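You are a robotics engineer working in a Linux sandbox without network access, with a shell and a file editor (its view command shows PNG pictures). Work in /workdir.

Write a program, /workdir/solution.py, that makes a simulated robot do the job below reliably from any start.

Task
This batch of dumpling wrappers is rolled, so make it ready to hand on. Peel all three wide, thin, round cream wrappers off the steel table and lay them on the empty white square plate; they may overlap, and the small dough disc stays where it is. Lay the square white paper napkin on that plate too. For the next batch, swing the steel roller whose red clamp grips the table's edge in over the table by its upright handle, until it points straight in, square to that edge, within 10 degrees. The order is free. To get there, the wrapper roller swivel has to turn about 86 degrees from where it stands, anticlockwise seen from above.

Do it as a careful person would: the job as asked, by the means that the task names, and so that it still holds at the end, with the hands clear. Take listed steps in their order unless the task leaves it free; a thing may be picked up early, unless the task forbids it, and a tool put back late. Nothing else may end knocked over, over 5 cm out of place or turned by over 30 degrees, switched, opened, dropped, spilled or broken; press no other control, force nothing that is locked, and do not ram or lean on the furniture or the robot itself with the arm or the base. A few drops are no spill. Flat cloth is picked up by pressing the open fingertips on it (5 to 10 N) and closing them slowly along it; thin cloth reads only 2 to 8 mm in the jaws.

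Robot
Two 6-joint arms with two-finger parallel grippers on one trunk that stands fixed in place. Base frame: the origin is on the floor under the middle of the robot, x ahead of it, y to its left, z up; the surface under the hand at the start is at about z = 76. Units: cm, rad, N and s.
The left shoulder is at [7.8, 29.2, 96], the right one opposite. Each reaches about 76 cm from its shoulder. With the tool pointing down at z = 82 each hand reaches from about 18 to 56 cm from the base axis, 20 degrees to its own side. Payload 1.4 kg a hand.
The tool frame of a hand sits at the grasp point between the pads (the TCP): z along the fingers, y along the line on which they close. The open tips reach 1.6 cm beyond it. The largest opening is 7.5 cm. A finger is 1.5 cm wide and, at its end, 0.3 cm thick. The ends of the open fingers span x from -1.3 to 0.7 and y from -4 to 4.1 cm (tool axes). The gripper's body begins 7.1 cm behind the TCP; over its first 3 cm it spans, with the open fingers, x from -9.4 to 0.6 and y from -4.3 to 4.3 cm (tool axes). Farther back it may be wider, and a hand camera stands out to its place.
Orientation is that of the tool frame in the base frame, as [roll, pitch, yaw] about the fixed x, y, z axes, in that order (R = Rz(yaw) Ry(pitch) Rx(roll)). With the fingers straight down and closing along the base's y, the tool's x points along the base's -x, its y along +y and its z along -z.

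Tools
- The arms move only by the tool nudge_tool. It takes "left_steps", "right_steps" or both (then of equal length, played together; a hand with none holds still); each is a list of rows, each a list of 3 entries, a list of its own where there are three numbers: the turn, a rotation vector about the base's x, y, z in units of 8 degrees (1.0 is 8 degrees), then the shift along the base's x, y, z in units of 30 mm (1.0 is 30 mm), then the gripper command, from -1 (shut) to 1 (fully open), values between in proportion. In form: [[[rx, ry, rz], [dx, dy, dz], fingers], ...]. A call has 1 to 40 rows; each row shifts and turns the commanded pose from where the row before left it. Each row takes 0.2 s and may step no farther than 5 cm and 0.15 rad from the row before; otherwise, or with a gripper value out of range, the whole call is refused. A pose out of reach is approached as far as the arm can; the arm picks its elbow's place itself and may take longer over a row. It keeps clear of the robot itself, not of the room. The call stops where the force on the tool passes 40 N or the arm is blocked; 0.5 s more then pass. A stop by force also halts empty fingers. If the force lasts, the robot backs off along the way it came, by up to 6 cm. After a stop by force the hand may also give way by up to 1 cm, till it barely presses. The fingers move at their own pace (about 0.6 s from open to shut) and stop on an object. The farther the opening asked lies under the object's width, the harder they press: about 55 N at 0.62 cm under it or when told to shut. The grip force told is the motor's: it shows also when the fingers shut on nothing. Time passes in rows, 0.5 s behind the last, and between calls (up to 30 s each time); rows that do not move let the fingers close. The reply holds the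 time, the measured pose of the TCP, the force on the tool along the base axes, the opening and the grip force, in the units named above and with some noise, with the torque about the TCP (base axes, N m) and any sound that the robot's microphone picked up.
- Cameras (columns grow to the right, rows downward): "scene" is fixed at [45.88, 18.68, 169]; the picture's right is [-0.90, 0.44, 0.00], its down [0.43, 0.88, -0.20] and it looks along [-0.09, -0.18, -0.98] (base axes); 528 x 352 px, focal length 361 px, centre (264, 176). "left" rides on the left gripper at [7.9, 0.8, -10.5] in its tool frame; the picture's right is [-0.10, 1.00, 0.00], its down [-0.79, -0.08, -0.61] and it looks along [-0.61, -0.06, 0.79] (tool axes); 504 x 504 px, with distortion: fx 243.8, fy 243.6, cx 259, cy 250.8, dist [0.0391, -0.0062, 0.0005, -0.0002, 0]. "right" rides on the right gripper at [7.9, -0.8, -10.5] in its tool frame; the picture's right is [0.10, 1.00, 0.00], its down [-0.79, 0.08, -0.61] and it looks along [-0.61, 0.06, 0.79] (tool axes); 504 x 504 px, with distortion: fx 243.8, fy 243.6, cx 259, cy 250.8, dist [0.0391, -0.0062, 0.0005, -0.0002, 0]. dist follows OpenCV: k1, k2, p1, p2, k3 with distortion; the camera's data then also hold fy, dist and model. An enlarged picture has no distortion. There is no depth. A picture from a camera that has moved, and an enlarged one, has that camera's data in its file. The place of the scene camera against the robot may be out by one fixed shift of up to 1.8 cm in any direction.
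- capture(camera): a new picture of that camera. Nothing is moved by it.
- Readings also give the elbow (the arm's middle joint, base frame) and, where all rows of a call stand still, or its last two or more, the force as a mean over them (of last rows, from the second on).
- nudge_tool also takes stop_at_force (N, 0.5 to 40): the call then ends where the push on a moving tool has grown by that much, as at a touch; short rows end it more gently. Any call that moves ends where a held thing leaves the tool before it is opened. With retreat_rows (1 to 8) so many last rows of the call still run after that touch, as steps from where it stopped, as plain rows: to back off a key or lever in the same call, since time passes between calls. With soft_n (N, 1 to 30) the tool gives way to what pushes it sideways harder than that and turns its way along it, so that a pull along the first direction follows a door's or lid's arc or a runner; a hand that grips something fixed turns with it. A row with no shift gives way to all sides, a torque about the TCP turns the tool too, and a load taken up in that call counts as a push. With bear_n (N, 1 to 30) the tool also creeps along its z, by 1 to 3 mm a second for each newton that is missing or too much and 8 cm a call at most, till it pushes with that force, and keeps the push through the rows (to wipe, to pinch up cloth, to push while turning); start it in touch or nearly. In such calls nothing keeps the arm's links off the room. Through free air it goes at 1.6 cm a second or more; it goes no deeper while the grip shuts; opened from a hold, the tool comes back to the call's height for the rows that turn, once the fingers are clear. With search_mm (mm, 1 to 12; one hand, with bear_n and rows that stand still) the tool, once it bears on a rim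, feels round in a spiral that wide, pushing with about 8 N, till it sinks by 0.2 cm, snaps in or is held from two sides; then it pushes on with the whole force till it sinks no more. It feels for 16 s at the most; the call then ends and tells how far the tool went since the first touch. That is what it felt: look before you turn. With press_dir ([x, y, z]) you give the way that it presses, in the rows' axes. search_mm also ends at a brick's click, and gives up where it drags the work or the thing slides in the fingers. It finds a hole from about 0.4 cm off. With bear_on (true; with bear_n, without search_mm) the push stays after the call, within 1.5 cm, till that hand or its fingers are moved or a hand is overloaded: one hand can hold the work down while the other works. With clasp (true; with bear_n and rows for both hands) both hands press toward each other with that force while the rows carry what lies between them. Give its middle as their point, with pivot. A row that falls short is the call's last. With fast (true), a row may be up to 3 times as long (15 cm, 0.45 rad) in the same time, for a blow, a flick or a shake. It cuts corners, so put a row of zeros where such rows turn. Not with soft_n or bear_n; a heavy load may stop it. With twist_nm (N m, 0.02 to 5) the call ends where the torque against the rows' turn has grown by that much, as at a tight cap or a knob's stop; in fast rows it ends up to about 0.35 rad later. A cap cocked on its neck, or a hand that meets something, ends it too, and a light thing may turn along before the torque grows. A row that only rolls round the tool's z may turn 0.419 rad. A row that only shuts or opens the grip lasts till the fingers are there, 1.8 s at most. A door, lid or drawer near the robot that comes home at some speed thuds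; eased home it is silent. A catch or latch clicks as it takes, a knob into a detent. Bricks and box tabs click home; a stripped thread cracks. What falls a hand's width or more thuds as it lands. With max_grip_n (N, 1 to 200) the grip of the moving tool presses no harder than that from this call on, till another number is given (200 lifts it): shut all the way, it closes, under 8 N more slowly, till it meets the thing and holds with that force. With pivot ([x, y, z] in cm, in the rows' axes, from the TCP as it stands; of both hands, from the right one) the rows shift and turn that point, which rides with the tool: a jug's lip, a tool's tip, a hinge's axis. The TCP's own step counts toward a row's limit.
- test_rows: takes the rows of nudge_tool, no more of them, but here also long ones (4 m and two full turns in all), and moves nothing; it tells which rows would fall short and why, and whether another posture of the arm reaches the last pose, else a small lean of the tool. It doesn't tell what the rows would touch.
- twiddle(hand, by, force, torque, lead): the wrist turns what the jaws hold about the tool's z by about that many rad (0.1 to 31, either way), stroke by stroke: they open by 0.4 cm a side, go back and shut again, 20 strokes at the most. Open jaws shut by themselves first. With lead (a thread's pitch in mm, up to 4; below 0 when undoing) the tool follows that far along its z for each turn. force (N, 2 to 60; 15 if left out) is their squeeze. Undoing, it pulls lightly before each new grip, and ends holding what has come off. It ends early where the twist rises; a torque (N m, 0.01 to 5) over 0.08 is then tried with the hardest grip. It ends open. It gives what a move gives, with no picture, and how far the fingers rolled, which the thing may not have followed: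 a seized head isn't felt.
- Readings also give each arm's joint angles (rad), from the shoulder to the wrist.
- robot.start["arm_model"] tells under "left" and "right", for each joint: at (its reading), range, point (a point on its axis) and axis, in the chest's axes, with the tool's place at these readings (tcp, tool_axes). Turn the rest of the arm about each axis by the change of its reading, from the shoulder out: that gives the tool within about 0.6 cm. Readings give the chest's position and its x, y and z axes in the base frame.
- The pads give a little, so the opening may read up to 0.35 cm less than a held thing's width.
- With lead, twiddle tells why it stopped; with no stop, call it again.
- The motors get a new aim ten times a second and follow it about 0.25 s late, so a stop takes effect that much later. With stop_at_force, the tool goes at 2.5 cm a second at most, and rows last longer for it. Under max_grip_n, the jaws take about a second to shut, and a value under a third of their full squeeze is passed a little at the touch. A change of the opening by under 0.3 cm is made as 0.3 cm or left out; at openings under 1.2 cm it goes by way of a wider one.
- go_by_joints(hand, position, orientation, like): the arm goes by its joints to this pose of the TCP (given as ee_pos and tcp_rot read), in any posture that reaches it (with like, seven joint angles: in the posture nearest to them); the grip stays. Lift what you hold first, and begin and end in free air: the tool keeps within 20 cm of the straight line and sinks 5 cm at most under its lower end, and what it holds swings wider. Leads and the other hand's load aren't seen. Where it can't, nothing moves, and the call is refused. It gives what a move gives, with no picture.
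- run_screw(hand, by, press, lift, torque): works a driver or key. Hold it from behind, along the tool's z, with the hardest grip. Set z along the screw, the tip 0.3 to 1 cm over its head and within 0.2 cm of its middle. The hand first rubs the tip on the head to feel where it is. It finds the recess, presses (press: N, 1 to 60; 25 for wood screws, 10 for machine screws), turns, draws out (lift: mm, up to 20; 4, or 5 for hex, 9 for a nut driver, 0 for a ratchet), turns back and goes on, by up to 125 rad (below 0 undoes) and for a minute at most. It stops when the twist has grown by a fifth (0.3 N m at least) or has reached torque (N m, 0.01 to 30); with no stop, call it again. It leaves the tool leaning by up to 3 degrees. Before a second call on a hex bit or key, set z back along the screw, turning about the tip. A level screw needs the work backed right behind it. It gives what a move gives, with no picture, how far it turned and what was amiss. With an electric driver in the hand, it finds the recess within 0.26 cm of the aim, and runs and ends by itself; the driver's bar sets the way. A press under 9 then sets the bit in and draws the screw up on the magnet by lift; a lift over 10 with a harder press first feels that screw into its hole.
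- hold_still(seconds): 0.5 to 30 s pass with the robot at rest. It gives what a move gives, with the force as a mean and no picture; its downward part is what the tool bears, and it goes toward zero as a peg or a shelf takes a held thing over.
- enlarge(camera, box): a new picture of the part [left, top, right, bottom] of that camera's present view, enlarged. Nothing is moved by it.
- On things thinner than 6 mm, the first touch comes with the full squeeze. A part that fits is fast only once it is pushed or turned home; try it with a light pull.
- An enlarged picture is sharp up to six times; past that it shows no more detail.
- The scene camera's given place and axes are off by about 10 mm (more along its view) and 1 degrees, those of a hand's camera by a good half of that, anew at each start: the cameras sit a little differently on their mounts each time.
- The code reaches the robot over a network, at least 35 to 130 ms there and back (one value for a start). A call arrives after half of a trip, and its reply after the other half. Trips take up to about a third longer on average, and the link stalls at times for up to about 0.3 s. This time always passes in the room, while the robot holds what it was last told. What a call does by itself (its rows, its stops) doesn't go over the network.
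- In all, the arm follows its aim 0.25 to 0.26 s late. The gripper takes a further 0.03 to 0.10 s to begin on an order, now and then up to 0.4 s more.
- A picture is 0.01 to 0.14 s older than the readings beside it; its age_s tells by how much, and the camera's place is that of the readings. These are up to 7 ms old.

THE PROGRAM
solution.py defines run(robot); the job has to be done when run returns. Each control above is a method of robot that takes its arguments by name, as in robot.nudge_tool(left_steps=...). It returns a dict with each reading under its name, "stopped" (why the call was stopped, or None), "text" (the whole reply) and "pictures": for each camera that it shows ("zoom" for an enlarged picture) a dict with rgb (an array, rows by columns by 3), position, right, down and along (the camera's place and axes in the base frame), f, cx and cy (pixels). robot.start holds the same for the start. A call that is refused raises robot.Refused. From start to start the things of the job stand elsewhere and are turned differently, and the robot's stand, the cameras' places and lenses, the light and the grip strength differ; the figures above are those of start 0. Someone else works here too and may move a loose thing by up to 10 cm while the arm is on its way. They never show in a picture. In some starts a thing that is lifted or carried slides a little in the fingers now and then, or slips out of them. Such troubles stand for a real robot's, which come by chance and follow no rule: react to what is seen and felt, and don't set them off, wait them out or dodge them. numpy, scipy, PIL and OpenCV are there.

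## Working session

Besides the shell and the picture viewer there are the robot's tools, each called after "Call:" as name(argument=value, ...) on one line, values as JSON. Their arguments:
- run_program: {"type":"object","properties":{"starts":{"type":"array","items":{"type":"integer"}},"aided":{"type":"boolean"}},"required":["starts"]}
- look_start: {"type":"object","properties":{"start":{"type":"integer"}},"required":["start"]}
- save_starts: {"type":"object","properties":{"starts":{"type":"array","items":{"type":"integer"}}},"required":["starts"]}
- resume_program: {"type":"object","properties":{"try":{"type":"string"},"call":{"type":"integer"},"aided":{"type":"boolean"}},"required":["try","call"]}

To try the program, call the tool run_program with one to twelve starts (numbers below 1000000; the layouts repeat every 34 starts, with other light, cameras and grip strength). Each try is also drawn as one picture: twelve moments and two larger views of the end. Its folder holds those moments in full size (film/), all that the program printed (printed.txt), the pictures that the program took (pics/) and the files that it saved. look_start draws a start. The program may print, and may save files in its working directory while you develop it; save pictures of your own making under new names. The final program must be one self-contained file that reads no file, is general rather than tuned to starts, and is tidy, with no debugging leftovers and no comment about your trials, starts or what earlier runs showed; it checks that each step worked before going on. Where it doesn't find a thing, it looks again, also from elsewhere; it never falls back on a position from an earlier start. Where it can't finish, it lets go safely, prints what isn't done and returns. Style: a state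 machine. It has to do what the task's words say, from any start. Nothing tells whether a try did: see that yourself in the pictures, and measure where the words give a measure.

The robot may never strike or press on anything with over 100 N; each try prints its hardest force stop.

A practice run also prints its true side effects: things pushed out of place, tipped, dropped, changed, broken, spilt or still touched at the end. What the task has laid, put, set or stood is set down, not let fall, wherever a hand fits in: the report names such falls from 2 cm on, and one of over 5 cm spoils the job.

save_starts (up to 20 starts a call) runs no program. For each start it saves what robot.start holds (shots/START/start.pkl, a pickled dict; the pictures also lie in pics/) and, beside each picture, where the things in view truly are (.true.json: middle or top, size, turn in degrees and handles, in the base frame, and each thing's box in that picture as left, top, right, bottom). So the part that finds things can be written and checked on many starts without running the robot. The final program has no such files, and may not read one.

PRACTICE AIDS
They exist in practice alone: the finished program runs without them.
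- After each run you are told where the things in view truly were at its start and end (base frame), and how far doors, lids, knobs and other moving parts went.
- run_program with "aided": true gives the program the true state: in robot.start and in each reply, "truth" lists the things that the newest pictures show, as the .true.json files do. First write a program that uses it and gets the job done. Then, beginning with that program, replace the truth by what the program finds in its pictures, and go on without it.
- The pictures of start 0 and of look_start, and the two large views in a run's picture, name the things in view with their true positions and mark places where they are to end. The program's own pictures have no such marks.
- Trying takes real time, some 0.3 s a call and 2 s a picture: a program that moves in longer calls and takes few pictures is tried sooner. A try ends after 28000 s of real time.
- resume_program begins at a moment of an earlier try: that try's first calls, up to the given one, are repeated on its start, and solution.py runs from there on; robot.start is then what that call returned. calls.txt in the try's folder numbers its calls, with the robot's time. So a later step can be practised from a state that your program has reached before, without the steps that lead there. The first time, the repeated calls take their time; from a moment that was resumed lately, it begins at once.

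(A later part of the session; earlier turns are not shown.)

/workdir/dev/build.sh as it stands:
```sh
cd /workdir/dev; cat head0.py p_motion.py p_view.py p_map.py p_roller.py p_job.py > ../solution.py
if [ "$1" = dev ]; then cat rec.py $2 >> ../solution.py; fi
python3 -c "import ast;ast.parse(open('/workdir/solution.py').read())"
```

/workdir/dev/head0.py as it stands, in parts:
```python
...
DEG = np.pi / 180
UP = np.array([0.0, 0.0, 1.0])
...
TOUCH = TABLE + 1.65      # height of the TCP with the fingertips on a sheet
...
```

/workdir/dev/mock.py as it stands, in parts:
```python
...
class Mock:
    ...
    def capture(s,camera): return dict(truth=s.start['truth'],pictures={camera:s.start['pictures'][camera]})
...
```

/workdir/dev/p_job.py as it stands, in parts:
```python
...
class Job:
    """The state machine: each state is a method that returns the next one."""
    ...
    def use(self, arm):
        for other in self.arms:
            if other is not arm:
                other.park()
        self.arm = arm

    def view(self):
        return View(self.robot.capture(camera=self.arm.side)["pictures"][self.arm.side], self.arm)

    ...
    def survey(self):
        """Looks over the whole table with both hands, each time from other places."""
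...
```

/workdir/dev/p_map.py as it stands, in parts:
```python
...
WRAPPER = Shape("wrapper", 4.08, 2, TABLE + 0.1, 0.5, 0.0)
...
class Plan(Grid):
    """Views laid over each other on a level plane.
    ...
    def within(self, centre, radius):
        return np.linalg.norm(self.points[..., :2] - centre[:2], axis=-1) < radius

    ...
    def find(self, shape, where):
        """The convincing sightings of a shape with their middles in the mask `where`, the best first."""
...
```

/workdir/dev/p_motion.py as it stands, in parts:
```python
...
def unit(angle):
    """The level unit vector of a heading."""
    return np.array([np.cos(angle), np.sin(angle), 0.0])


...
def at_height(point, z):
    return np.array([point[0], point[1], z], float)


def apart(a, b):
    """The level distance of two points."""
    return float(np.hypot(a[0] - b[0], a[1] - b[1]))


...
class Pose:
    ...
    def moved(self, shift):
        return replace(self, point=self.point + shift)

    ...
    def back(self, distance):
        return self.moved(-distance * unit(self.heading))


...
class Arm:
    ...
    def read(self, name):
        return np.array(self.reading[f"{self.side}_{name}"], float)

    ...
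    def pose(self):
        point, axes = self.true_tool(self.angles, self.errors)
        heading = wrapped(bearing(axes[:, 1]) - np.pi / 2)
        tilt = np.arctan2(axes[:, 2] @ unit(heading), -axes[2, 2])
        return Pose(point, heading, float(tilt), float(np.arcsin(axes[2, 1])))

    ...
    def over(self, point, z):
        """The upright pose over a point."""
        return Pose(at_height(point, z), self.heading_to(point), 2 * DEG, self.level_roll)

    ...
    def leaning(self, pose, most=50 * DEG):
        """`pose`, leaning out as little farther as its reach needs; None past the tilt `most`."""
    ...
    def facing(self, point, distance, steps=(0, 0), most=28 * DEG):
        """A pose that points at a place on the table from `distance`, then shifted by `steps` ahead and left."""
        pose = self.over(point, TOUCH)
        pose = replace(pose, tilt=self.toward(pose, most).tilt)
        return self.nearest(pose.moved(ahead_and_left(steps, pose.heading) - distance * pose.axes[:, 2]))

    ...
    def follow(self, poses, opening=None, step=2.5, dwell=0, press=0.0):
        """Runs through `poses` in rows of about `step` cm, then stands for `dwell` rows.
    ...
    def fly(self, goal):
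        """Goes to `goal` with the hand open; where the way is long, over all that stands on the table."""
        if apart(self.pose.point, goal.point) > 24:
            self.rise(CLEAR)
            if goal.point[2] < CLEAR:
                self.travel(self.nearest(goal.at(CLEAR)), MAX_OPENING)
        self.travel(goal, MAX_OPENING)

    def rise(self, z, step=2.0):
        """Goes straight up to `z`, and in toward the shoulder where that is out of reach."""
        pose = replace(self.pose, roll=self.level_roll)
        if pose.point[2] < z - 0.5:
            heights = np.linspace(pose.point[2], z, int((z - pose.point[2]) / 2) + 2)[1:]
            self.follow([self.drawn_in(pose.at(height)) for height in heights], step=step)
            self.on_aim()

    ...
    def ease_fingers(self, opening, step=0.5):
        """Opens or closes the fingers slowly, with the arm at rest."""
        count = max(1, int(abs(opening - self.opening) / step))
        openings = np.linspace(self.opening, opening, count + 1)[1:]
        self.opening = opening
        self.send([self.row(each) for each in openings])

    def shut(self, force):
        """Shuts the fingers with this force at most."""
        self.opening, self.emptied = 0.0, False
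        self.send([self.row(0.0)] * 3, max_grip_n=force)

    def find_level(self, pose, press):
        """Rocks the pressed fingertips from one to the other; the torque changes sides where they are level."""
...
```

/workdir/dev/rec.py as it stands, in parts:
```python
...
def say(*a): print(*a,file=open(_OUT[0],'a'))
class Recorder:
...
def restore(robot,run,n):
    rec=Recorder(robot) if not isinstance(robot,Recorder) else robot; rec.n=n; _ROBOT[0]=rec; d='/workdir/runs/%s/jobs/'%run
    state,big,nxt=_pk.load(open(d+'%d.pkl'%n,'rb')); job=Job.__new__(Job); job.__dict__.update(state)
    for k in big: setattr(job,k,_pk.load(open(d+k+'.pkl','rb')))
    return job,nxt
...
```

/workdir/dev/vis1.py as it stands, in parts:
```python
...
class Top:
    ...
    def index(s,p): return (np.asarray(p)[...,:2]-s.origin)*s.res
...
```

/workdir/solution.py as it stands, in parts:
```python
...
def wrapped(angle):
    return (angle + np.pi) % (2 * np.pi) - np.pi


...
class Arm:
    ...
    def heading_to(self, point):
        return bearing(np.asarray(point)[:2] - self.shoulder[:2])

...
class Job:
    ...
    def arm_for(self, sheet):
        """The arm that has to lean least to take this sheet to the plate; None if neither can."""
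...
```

```bash
cd /workdir; cat runs/037_start6824/out.txt | grep -v "^   " | cut -c1-400
```

```text
{'name': 'finished dumpling wrapper', 'centre': [19.8, 70.7, 76.1], 'corners': [[22.8, 73.1, 76.1], [17.3, 73.9, 76.1], [16.6, 68.2, 76.1], [22.7, 67.9, 76.1]], 'top_z': 76.1, 'own_corners': [[15.7, 70.8, 76.1], [19.7, 66.9, 76.1], [23.9, 70.7, 76.1], [19.8, 74.7, 76.1]], 'lies_open': 1.0}
SWEEP op 3.0 press 8 tilt 20 close 1.05 top 76.1 [19.8, 70.9, 76.1]
R cmd 2.5 roll 2.18 M -0.16 Fz 12.6 | M -0.10 dFy 0.4 shift -0.19 top 76.1 | back -0.19 top 76.1
R cmd 2.0 roll 2.05 M -0.19 Fz 10.7 | M -0.03 dFy 0.1 shift -0.10 top 76.1 | back -0.07 top 76.1
R cmd 1.5 roll 1.51 M -0.10 Fz 10.5 | M -0.04 dFy 0.7 shift -0.10 top 76.1 | back -0.10 top 76.1
R cmd 1.0 roll 1.02 M 0.02 Fz 10.5 | M 0.04 dFy 1.0 shift 0.03 top 76.1 | back -0.07 top 76.1
R cmd 0.5 roll 0.81 M 0.02 Fz 11.4 | M -0.03 dFy 0.5 shift 0.13 top 76.1 | back -0.10 top 76.1
R cmd 0.0 roll 0.44 M 0.09 Fz 10.6 | M 0.04 dFy 1.2 shift 0.22 top 76.1 | back -0.10 top 76.1
R cmd -0.5 roll -0.23 M 0.16 Fz 9.7 | M 0.08 dFy -0.4 shift 0.00 top 76.1 | back 0.13 top 76.1
R cmd -1.0 roll -0.60 M 0.10 Fz 11.5 | M 0.11 dFy 0.3 shift -0.32 top 76.1 | back 0.00 top 76.1
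R cmd -1.5 roll -0.97 M 0.14 Fz 10.9 | M 0.12 dFy 0.3 shift -0.32 top 76.1 | back -0.10 top 76.1
R cmd -2.0 roll -1.67 M 0.13 Fz 11.5 | M 0.12 dFy 1.3 shift -0.22 top 76.1 | back 0.03 top 76.1
SWEEP op 3.0 press 16 tilt 20 close 1.05 top 76.1 [20.0, 70.6, 76.1]
R cmd 3.0 roll 2.49 M -0.34 Fz 20.3 | M -0.16 dFy -0.0 shift -0.29 top 76.1 | back -0.16 top 76.1
R cmd 2.2 roll 1.82 M -0.25 Fz 19.0 | M -0.15 dFy -1.2 shift -0.19 top 76.1 | back -0.16 top 76.1
R cmd 1.5 roll 1.28 M -0.12 Fz 18.5 | M -0.00 dFy 0.7 shift -0.06 top 76.1 | back -0.06 top 76.1
R cmd 0.8 roll 0.89 M -0.03 Fz 17.7 | M 0.05 dFy 0.3 shift -0.06 top 76.1 | back -0.16 top 76.1
R cmd 0.0 roll 0.29 M 0.13 Fz 17.8 | M 0.05 dFy -0.2 shift 0.16 top 76.1 | back -0.06 top 76.1
R cmd -0.8 roll -0.20 M 0.19 Fz 17.9 | M 0.04 dFy 1.9 shift 0.25 top 76.1 | back 0.00 top 76.1
R cmd -1.5 roll -0.92 M 0.18 Fz 18.4 | M 0.10 dFy 1.3 shift 0.13 top 76.1 | back 0.03 top 76.1
R cmd -2.2 roll -1.25 M 0.21 Fz 17.6 | M 0.21 dFy 1.1 shift -0.13 top 76.1 | back 0.00 top 76.1
R cmd -3.0 roll -1.88 M 0.24 Fz 17.8 | M 0.14 dFy 0.5 shift -0.22 top 76.1 | back 0.00 top 76.1
SWEEP op 3.0 press 3 tilt 20 close 1.05 top 76.1 [20.2, 70.5, 76.1]
R cmd 2.5 roll 2.49 M -0.15 Fz 6.7 | M -0.05 dFy 0.1 shift 0.32 top 76.1 | back -0.06 top 76.1
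R cmd 2.0 roll 2.27 M -0.13 Fz 7.2 | M -0.02 dFy -0.3 shift 0.06 top 76.1 | back -0.06 top 76.1
R cmd 1.5 roll 1.69 M -0.11 Fz 6.7 | M -0.03 dFy -1.2 shift -0.09 top 76.1 | back -0.09 top 76.1
R cmd 1.0 roll 1.32 M -0.09 Fz 5.3 | M -0.03 dFy -0.3 shift -0.09 top 76.1 | back -0.09 top 76.1
R cmd 0.5 roll 0.84 M 0.03 Fz 6.3 | M 0.04 dFy 0.7 shift 0.03 top 76.1 | back 0.00 top 76.1
R cmd 0.0 roll 0.51 M 0.06 Fz 6.7 | M 0.08 dFy 1.0 shift -0.41 top 76.1 | back -0.09 top 76.1
R cmd -0.5 roll -0.03 M 0.08 Fz 5.5 | M 0.05 dFy 0.7 shift -0.32 top 76.1 | back 0.03 top 76.1
R cmd -1.0 roll -0.61 M 0.06 Fz 7.8 | M -0.01 dFy -1.1 shift -0.44 top 76.1 | back -0.09 top 76.1
R cmd -1.5 roll -1.21 M 0.07 Fz 6.2 | M 0.07 dFy -0.1 shift -0.35 top 76.1 | back 0.00 top 76.1
R cmd -2.0 roll -1.74 M 0.04 Fz 6.1 | M 0.03 dFy 0.2 shift -0.32 top 76.1 | back 0.00 top 76.1
```

```bash
cd /workdir/dev
cat > x9.py <<'EOF'

def near_truth(job,p,name='finished'):
    r=job.robot.capture(camera=job.arm.side); T=[t for t in r['truth'] if name in t['name']]
    return min(T,key=lambda t:apart(t['centre'],p)) if T else None
def trial(job,c,level,opening,press,tilt,mode,aside=0):
    arm=job.arm
    g=arm.leaning(replace(arm.over(c,TOUCH),tilt=tilt*DEG,roll=level)); g=g.back(np.sin(g.tilt)); L=unit(g.heading+np.pi/2); g=g.moved(aside*L)
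    R=lambda d: replace(g,roll=level+d*DEG)
    arm.follow([g.moved(2*UP)],opening,step=1.5,dwell=1); arm.follow([g],step=0.7); arm.follow([g],step=0.5,press=press,dwell=1)
    F=arm.read('force')[2]; M=arm.read('moment')@unit(g.heading); r=(arm.pose.roll-level)/DEG
    if mode=='step': arm.ease_fingers(1.5,.35)
    if mode=='slow': arm.shut(6)
    if mode=='rock':
        for k,o in enumerate(np.arange(opening-.35,1.3,-.35)): arm.follow([R(1.5*(-1)**k)]*2,o,press=press)
    if mode=='fade':
        n=int((opening-1.3)/.35)
        for k in range(n): arm.follow([g],opening-.35*(k+1),press=press*(1-(k+1)/n))
    arm.shut(200); w=arm.width
    t=near_truth(job,c); v=t
    if t['top_z']>76.25 or w>.03:
        arm.follow([g],press=4); arm.ease_fingers(7,.5); 
    arm.follow([g],step=.8); arm.follow([g.moved(4*UP)],step=1.2)
    if t['top_z']>76.25 or w>.03: v=near_truth(job,c)
    return w,t,v,L,'F%.0f M%.2f r%.1f'%(F,M,r)
def run(robot):
    job,_=restore(robot,RUN,CALL); arm=job.arms[0]; job.use(arm); rng=np.random.default_rng(SEED)
    W=sorted([s.centre for s in job.loose if s.shape is WRAPPER],key=lambda c:-c[1]); job.loose=[]
    for c in W:
        arm.fly(arm.facing(c,7)); f=Plan([job.view()],c,12,WRAPPER.z); f=f.find(WRAPPER,f.within(c,5))[0]; t=near_truth(job,c); off=f.centre-t['centre']
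        g=arm.leaning(replace(arm.over(f.centre,TOUCH),tilt=20*DEG)); arm.follow([g.moved(2*UP)],5.5,dwell=1); arm.follow([g],step=.7); arm.follow([g],press=8,dwell=1); arm.find_level(g,8); arm.follow([g.moved(4*UP)]); say('WRAPPER',c,'level',arm.level_roll/DEG)
        level=arm.level_roll-.2*DEG; t=near_truth(job,c)
        for v in PLAN(rng):
            p=np.array(t['centre'])+off; p[2]=76.1
            if t['top_z']>76.25: say('stays rippled'); break
            try: w,u,z,L,x=trial(job,p,level,*v)
            except Blocked as e: say('blocked',e); arm.ease_fingers(3); arm.rise(82); continue
            say(*v,'|','HIT' if w>.03 else 'miss','top %.1f sh %.1f'%(u['top_z']-76.1,(np.array(u['centre'])-t['centre'])@L),x); t=z
EOF
cat > /tmp/x.py <<'EOF'
RUN,CALL,SEED='036_start6824',64,0
def PLAN(rng):
    P=[(o,p,t,m) for o in (3,6) for p in (2,8) for t in (20,) for m in ('fast','step','slow','rock')]+[(o,8,20,'fade') for o in (3,6)]+[(o,6,t,'step') for o in (3,6) for t in (2,10,35)]
    return [P[i] for i in rng.permutation(len(P))]
EOF
sh build.sh dev "x9.py /tmp/x.py"
```

```text
(no output)
```

Call:
resume_program(try="036_start6824", call=64, aided=true)

```text
start 6824: the program ran to its end; ended at 228 s after 76 calls; force stops 0; side effects: none; picture: runs/038_start6824/film.png
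truly, at the start (base frame, cm): finished dumpling wrapper middle [19.8, 70.7, 76.1], its own corners [[15.7, 70.8, 76.1], [19.7, 66.9, 76.1], [23.9, 70.7, 76.1], [19.8, 74.7, 76.1]], 100% lying open; plate of wrappers middle [23.1, 47.6, 77.0], turned 20.0 degrees; finished dumpling wrapper middle [11.3, 62.2, 76.1], its own corners [[7.1, 62.2, 76.1], [11.3, 58.3, 76.1], [15.5, 62.2, 76.1], [11.3, 66.3, 76.1]], 100% lying open; finished dumpling wrapper middle [32.5, 66.5, 76.1], its own corners [[28.4, 66.6, 76.1], [32.4, 62.3, 76.1], [36.5, 66.9, 76.1], [32.6, 70.6, 76.1]], 100% lying open; paper napkin middle [44.5, 54.5, 76.1], its own corners [[37.7, 52.6, 76.0], [45.7, 47.5, 76.0], [51.2, 55.6, 76.0], [43.3, 60.9, 76.1]], 100% lying open; wrapper roller swivel middle [35.2, 25.1, 78.1], turned to 0.0 degrees (shut 0.0, open 360.0); dough disc middle [34.6, 36.0, 76.5]; wrapper roller middle [45.7, 16.6, 78.0], turned to 0.0 degrees (shut 0.0, open 360.0); dough piece middle [44.5, 65.6, 77.2]; wrapper roller handle middle [55.8, 9.1, 81.7], turned to -0.0 degrees (shut 0.0, open 30.0); dough piece middle [51.6, 63.0, 77.2]; dough piece middle [54.9, 61.5, 77.2]; dough piece middle [61.4, 46.9, 77.3]; dough piece middle [62.3, 44.1, 77.2]; dough piece middle [61.2, 51.7, 77.2]; dough piece middle [48.5, 69.1, 77.2]
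truly, at the end (base frame, cm): finished dumpling wrapper middle [17.3, 70.1, 76.1], its own corners [[13.4, 69.2, 76.1], [17.9, 66.3, 76.1], [21.3, 70.9, 76.1], [16.5, 73.9, 76.1]], 100% lying open; plate of wrappers middle [23.1, 47.6, 77.0], turned 20.0 degrees; finished dumpling wrapper middle [10.9, 62.7, 76.1], its own corners [[7.2, 60.8, 76.1], [12.7, 59.3, 76.1], [14.5, 64.8, 76.1], [9.1, 66.2, 76.1]], 100% lying open; finished dumpling wrapper middle [21.4, 49.0, 77.1], its own corners [[17.6, 48.7, 77.0], [21.3, 45.0, 78.1], [24.9, 49.8, 77.4], [21.5, 53.0, 77.0]], 96% lying open; paper napkin middle [44.5, 54.5, 76.1], its own corners [[37.7, 52.6, 76.0], [45.7, 47.5, 76.0], [51.2, 55.6, 76.0], [43.3, 60.9, 76.1]], 100% lying open; wrapper roller swivel middle [35.2, 25.1, 78.1], turned to 0.0 degrees (shut 0.0, open 360.0); dough piece middle [39.7, 76.3, 77.1]; dough piece middle [38.5, 79.2, 77.2]; dough piece middle [44.5, 65.6, 77.2]; dough piece middle [42.4, 77.8, 77.2]; dough disc middle [34.6, 36.0, 76.5]; dough piece middle [48.5, 69.1, 77.2]; dough piece middle [48.1, 72.4, 77.3]; dough piece middle [51.6, 63.0, 77.2]; dough piece middle [49.7, 76.4, 77.3]; dough piece middle [50.8, 73.5, 77.1]
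truly, parts that move: wrapper roller swivel turns from 0 (shut) to 360 (open) degrees: 0 at the start, 0 to 0 on the way, 0 at the end; wrapper roller turns from 0 (shut) to 360 (open) degrees: 0 at the start, 0 to 0 on the way, 0 at the end; wrapper roller handle turns from 0 (shut) to 30 (open) degrees: -0 at the start, -0 to -0 on the way, -0 at the end
```

```bash
cd /workdir; cat runs/038_start6824/out.txt | grep -v "^   " | cut -c1-200
```

```text
WRAPPER [19.15 71.58 76.1 ] level 1.5913754949639378
3 6 2 step | miss top 0.0 sh 0.2 F10 M-0.03 r-0.0
3 8 20 fast | HIT top 1.2 sh -0.1 F12 M-0.07 r-0.2
stays rippled
WRAPPER [10.44 63.06 76.1 ] level 1.5343850567121533
3 2 20 slow | miss top 0.0 sh -0.1 F8 M-0.14 r0.1
6 8 20 step | miss top 0.0 sh -0.5 F14 M-0.11 r-0.1
3 8 20 fast | HIT top 0.7 sh -0.3 F14 M-0.11 r0.1
stays rippled
```

```bash
cd /workdir/dev; python3 - <<'EOF'
s=open('x9.py').read()
s=s.replace('''        arm.follow([g],press=4); arm.ease_fingers(7,.5); 
''','''        arm.ease_fingers(6,9); arm.ease_fingers(6)
''')
s=s.replace('''    if t['top_z']>76.25 or w>.03: v=near_truth(job,c)
''','''    if t['top_z']>76.15 or w>.03:
        v=near_truth(job,c)
        for side in (1,-1,1,-1):
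            if v['top_z']<76.15: break
            a=g.moved(at_height(np.array(v['centre'])-T0,0)+(2.9*side-aside)*L)
            arm.follow([a.moved(2*UP)],0,dwell=1); arm.follow([a],step=.7); arm.follow([a],press=1.5,dwell=1); arm.follow([a.moved(3.5*side*L)],press=1.5,step=1.5); arm.follow([a.moved(3.5*side*L+3*UP)]); v=near_truth(job,c); r+=100
''')
s=s.replace("def trial(job,c,level,","def trial(job,T0,c,level,").replace("trial(job,p,level,*v)","trial(job,np.array(t['centre']),p,level,*v)").replace("if t['top_z']>76.25: say('stays","if t['top_z']>76.15: say('stays")
open('x9.py','w').write(s)
EOF
cat > /tmp/x.py <<'EOF'
RUN,CALL,SEED='036_start6824',64,1
def PLAN(rng):
    P=[(o,p,20,m) for o in (2.2,3,5) for p in (5,10) for m in ('fast','fast','step')]
    return [P[i] for i in rng.permutation(len(P))]
EOF
sh build.sh dev "x9.py /tmp/x.py"
```

```text
(no output)
```

Call:
resume_program(try="036_start6824", call=64, aided=true)

```text
start 6824: the program ran to its end; ended at 265 s after 125 calls; force stops 0; side effects: none; picture: runs/039_start6824/film.png
truly, at the start (base frame, cm): finished dumpling wrapper middle [19.8, 70.7, 76.1], its own corners [[15.7, 70.8, 76.1], [19.7, 66.9, 76.1], [23.9, 70.7, 76.1], [19.8, 74.7, 76.1]], 100% lying open; plate of wrappers middle [23.1, 47.6, 77.0], turned 20.0 degrees; finished dumpling wrapper middle [11.3, 62.2, 76.1], its own corners [[7.1, 62.2, 76.1], [11.3, 58.3, 76.1], [15.5, 62.2, 76.1], [11.3, 66.3, 76.1]], 100% lying open; finished dumpling wrapper middle [32.5, 66.5, 76.1], its own corners [[28.4, 66.6, 76.1], [32.4, 62.3, 76.1], [36.5, 66.9, 76.1], [32.6, 70.6, 76.1]], 100% lying open; paper napkin middle [44.5, 54.5, 76.1], its own corners [[37.7, 52.6, 76.0], [45.7, 47.5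, 76.0], [51.2, 55.6, 76.0], [43.3, 60.9, 76.1]], 100% lying open; wrapper roller swivel middle [35.2, 25.1, 78.1], turned to 0.0 degrees (shut 0.0, open 360.0); dough disc middle [34.6, 36.0, 76.5]; wrapper roller middle [45.7, 16.6, 78.0], turned to 0.0 degrees (shut 0.0, open 360.0); dough piece middle [44.5, 65.6, 77.2]; wrapper roller handle middle [55.8, 9.1, 81.7], turned to -0.0 degrees (shut 0.0, open 30.0); dough piece middle [51.6, 63.0, 77.2]; dough piece middle [54.9, 61.5, 77.2]; dough piece middle [61.4, 46.9, 77.3]; dough piece middle [62.3, 44.1, 77.2]; dough piece middle [61.2, 51.7, 77.2]; dough piece middle [48.5, 69.1, 77.2]
truly, at the end (base frame, cm): finished dumpling wrapper middle [18.8, 70.7, 76.1], its own corners [[15.1, 69.2, 76.1], [20.1, 67.1, 76.1], [22.6, 72.1, 76.1], [17.5, 74.4, 76.1]], 100% lying open; plate of wrappers middle [23.1, 47.6, 77.0], turned 20.0 degrees; finished dumpling wrapper middle [10.7, 63.0, 76.1], its own corners [[7.4, 60.6, 76.1], [13.0, 59.9, 76.1], [14.2, 65.5, 76.1], [8.4, 66.3, 76.1]], 100% lying open; finished dumpling wrapper middle [21.4, 49.0, 77.1], its own corners [[17.6, 48.7, 77.0], [21.3, 45.0, 78.1], [24.9, 49.8, 77.4], [21.5, 53.0, 77.0]], 96% lying open; paper napkin middle [44.5, 54.5, 76.1], its own corners [[37.7, 52.6, 76.0], [45.7, 47.5, 76.0], [51.2, 55.6, 76.0], [43.3, 60.9, 76.1]], 100% lying open; wrapper roller swivel middle [35.2, 25.1, 78.1], turned to 0.0 degrees (shut 0.0, open 360.0); dough piece middle [39.7, 76.3, 77.1]; dough piece middle [38.5, 79.2, 77.2]; dough piece middle [44.5, 65.6, 77.2]; dough piece middle [42.4, 77.8, 77.2]; dough disc middle [34.6, 36.0, 76.5]; dough piece middle [48.5, 69.1, 77.2]; dough piece middle [48.1, 72.4, 77.3]; dough piece middle [51.6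, 63.0, 77.2]; dough piece middle [49.7, 76.4, 77.3]; dough piece middle [50.8, 73.5, 77.1]
truly, parts that move: wrapper roller swivel turns from 0 (shut) to 360 (open) degrees: 0 at the start, 0 to 0 on the way, 0 at the end; wrapper roller turns from 0 (shut) to 360 (open) degrees: 0 at the start, 0 to 0 on the way, 0 at the end; wrapper roller handle turns from 0 (shut) to 30 (open) degrees: -0 at the start, -0 to -0 on the way, -0 at the end
```

```bash
cd /workdir; cat runs/039_start6824/out.txt | grep -v "^   " | cut -c1-200
```

```text
WRAPPER [19.15 71.58 76.1 ] level 1.2616162534182278
5 5 20 fast | miss top 0.0 sh -0.1 F9 M0.10 r-0.1
2.2 5 20 fast | miss top 0.0 sh 0.1 F9 M-0.02 r0.0
3 10 20 step | HIT top 1.5 sh -0.1 F14 M-0.06 r399.9
stays rippled
WRAPPER [10.44 63.06 76.1 ] level 1.1138706409884587
blocked stopped in row 4 (left hand): the held thing left the tool; the commanded pose is now the measured one
3 10 20 step | HIT top 1.3 sh -0.0 F15 M0.02 r400.2
stays rippled
```

```bash
cd /workdir/dev
python3 - <<'EOF'
s=open('x9.py').read()
i=s.index("    t=near_truth(job,c); v=t"); j=s.index("def run(robot)")
s=s[:i]+'''    t=near_truth(job,c)
    if w>.03:
        arm.follow([g],step=.8)
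        try: arm.rise(84,step=1.0)
        except Blocked as e: w=-w
        u=near_truth(job,c); r=u['top_z']; arm.follow([g.moved(2*UP)]); arm.ease_fingers(3)
    else: arm.follow([g],step=.8)
    arm.follow([g.moved(5*UP)],step=1.2)
    return w,t,t,L,'F%.0f M%.2f r%.1f w%.2f'%(F,M,r,w)
'''+s[j:]
s=s.replace("def trial(job,T0,c,level,opening,press,tilt,mode,aside=0):","def trial(job,T0,c,level,opening,press,tilt,mode,aside=0,droll=0):\n    level+=droll*DEG")
s=s.replace("if t['top_z']>76.15: say('stays rippled'); break","if t['top_z']>76.15: break")
s=s.replace("job,_=restore(robot,RUN,CALL);","job=restore(robot,RUN,CALL)[0] if RUN else fresh(robot);")
s=s.replace("def run(robot)","def fresh(robot):\n    job=Job(Recorder(robot)); job.survey(); return job\ndef run(robot)")
s=s.replace("rng=np.random.default_rng(SEED)","rng=np.random.default_rng(SEED+int(job.plate.centre[0]*1000))")
s=s.replace("'top %.1f sh %.1f'","'HIT' if w>.03 else 'miss','top %.1f sh %.1f'").replace("'HIT' if w>.03 else 'miss','HIT' if w>.03 else 'miss'","'HIT' if w>.03 else 'miss'")
s=s.replace("arm.fly(arm.facing(c,7));","arm.fly(arm.facing(c,7,most=45*DEG));")
open('x9.py','w').write(s)
EOF
cat > /tmp/x.py <<'EOF'
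RUN,CALL,SEED='036_start6824',64,1
def PLAN(rng):
    return [(3.5,8,20,m,-3.0,d) for m,d in (('step',0),('step',1),('fast',0),('fast',1),('step',-1),('slow',0))]
EOF
sh build.sh dev "x9.py /tmp/x.py"
```

```text
(no output)
```

Call:
resume_program(try="036_start6824", call=64, aided=true)

```text
start 6824: the program ran to its end; ended at 186 s after 52 calls; force stops 0; side effects: none; picture: runs/040_start6824/film.png
truly, at the start (base frame, cm): finished dumpling wrapper middle [19.8, 70.7, 76.1], its own corners [[15.7, 70.8, 76.1], [19.7, 66.9, 76.1], [23.9, 70.7, 76.1], [19.8, 74.7, 76.1]], 100% lying open; plate of wrappers middle [23.1, 47.6, 77.0], turned 20.0 degrees; finished dumpling wrapper middle [11.3, 62.2, 76.1], its own corners [[7.1, 62.2, 76.1], [11.3, 58.3, 76.1], [15.5, 62.2, 76.1], [11.3, 66.3, 76.1]], 100% lying open; finished dumpling wrapper middle [32.5, 66.5, 76.1], its own corners [[28.4, 66.6, 76.1], [32.4, 62.3, 76.1], [36.5, 66.9, 76.1], [32.6, 70.6, 76.1]], 100% lying open; paper napkin middle [44.5, 54.5, 76.1], its own corners [[37.7, 52.6, 76.0], [45.7, 47.5, 76.0], [51.2, 55.6, 76.0], [43.3, 60.9, 76.1]], 100% lying open; wrapper roller swivel middle [35.2, 25.1, 78.1], turned to 0.0 degrees (shut 0.0, open 360.0); dough disc middle [34.6, 36.0, 76.5]; wrapper roller middle [45.7, 16.6, 78.0], turned to 0.0 degrees (shut 0.0, open 360.0); dough piece middle [44.5, 65.6, 77.2]; wrapper roller handle middle [55.8, 9.1, 81.7], turned to -0.0 degrees (shut 0.0, open 30.0); dough piece middle [51.6, 63.0, 77.2]; dough piece middle [54.9, 61.5, 77.2]; dough piece middle [61.4, 46.9, 77.3]; dough piece middle [62.3, 44.1, 77.2]; dough piece middle [61.2, 51.7, 77.2]; dough piece middle [48.5, 69.1, 77.2]
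truly, at the end (base frame, cm): finished dumpling wrapper middle [20.5, 68.9, 76.2], its own corners [[16.6, 68.4, 76.1], [21.1, 65.0, 76.3], [24.2, 69.2, 76.2], [20.1, 72.8, 76.1]], 100% lying open; plate of wrappers middle [23.1, 47.6, 77.0], turned 20.0 degrees; finished dumpling wrapper middle [11.0, 61.8, 76.1], its own corners [[6.9, 62.0, 76.1], [10.8, 57.8, 76.1], [15.2, 61.6, 76.1], [11.2, 65.8, 76.1]], 100% lying open; finished dumpling wrapper middle [21.4, 49.0, 77.1], its own corners [[17.6, 48.7, 77.0], [21.3, 45.0, 78.1], [24.9, 49.8, 77.4], [21.5, 53.0, 77.0]], 96% lying open; paper napkin middle [44.5, 54.5, 76.1], its own corners [[37.7, 52.6, 76.0], [45.7, 47.5, 76.0], [51.2, 55.6, 76.0], [43.3, 60.9, 76.1]], 100% lying open; wrapper roller swivel middle [35.2, 25.1, 78.1], turned to 0.0 degrees (shut 0.0, open 360.0); dough piece middle [39.7, 76.3, 77.1]; dough piece middle [38.5, 79.2, 77.2]; dough piece middle [44.5, 65.6, 77.2]; dough disc middle [34.6, 36.0, 76.5]; dough piece middle [42.4, 77.8, 77.2]; dough piece middle [48.5, 69.1, 77.2]; dough piece middle [48.1, 72.4, 77.3]; dough piece middle [51.6, 63.0, 77.2]; dough piece middle [52.4, 66.5, 77.2]; dough piece middle [49.7, 76.4, 77.3]
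truly, parts that move: wrapper roller swivel turns from 0 (shut) to 360 (open) degrees: 0 at the start, 0 to 0 on the way, 0 at the end; wrapper roller turns from 0 (shut) to 360 (open) degrees: 0 at the start, 0 to 0 on the way, 0 at the end; wrapper roller handle turns from 0 (shut) to 30 (open) degrees: -0 at the start, -0 to -0 on the way, -0 at the end
```

```bash
cd /workdir; cat runs/040_start6824/out.txt | grep -v "^   " | cut -c1-200
```

```text
WRAPPER [19.15 71.58 76.1 ] level 1.5913754949639378
3.5 8 20 step -3.0 0 | HIT top 1.3 sh -0.7 F11 M0.18 r81.8 w0.22
WRAPPER [10.44 63.06 76.1 ] level 1.3359329230083372
3.5 8 20 step -3.0 0 | miss top 0.4 sh -0.8 F14 M0.20 r0.1 w0.00
```

```bash
cd /workdir/dev; python3 - <<'EOF'
s=open('x9.py').read()
s=s.replace("if t['top_z']>76.15: break","if w>.03: break")
s=s.replace("level=arm.level_roll-.2*DEG;","w=0; level=arm.level_roll-.2*DEG; side=-np.sign(wrapped(arm.heading_to(job.plate.centre)-arm.heading_to(c)));")
s=s.replace("for v in PLAN(rng):","for v in PLAN(rng,side):")
s=s.replace("except Blocked as e: say('blocked',e)","except Blocked as e: say('blocked',v,str(e)[:70])")
s=s.replace("arm=job.arms[0]; job.use(arm);","arm=job.arm_for([s for s in job.loose if s.shape is WRAPPER][0]); job.use(arm);")
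open('x9.py','w').write(s)
EOF
cat > /tmp/x.py <<'EOF'
RUN,CALL,SEED=None,0,1
def PLAN(rng,side):
    v=[(3.2,8,20,'step',3.1*side),(4.5,8,20,'step',2.45*side),(3.0,12,20,'fast',1.8*side)][rng.integers(3)]
    return [v]*4
EOF
sh build.sh dev "x9.py /tmp/x.py"; tail -22 ../solution.py | cut -c1-260
```

```text
    else: arm.follow([g],step=.8)
    arm.follow([g.moved(5*UP)],step=1.2)
    return w,t,t,L,'F%.0f M%.2f r%.1f w%.2f'%(F,M,r,w)
def fresh(robot):
    job=Job(Recorder(robot)); job.survey(); return job
def run(robot):
    job=restore(robot,RUN,CALL)[0] if RUN else fresh(robot); arm=job.arm_for([s for s in job.loose if s.shape is WRAPPER][0]); job.use(arm); rng=np.random.default_rng(SEED+int(job.plate.centre[0]*1000))
    W=sorted([s.centre for s in job.loose if s.shape is WRAPPER],key=lambda c:-c[1]); job.loose=[]
    for c in W:
        arm.fly(arm.facing(c,7,most=45*DEG)); f=Plan([job.view()],c,12,WRAPPER.z); f=f.find(WRAPPER,f.within(c,5))[0]; t=near_truth(job,c); off=f.centre-t['centre']
        g=arm.leaning(replace(arm.over(f.centre,TOUCH),tilt=20*DEG)); arm.follow([g.moved(2*UP)],5.5,dwell=1); arm.follow([g],step=.7); arm.follow([g],press=8,dwell=1); arm.find_level(g,8); arm.follow([g.moved(4*UP)]); say('WRAPPER',c,'level',arm.level_roll/DE
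        w=0; level=arm.level_roll-.2*DEG; side=-np.sign(wrapped(arm.heading_to(job.plate.centre)-arm.heading_to(c))); t=near_truth(job,c)
        for v in PLAN(rng,side):
            p=np.array(t['centre'])+off; p[2]=76.1
            if w>.03: break
            try: w,u,z,L,x=trial(job,np.array(t['centre']),p,level,*v)
            except Blocked as e: say('blocked',v,str(e)[:70]); arm.ease_fingers(3); arm.rise(82); continue
            say(*v,'|','HIT' if w>.03 else 'miss','top %.1f sh %.1f'%(u['top_z']-76.1,(np.array(u['centre'])-t['centre'])@L),x); t=z
RUN,CALL,SEED=None,0,1
def PLAN(rng,side):
    v=[(3.2,8,20,'step',3.1*side),(4.5,8,20,'step',2.45*side),(3.0,12,20,'fast',1.8*side)][rng.integers(3)]
    return [v]*4
```

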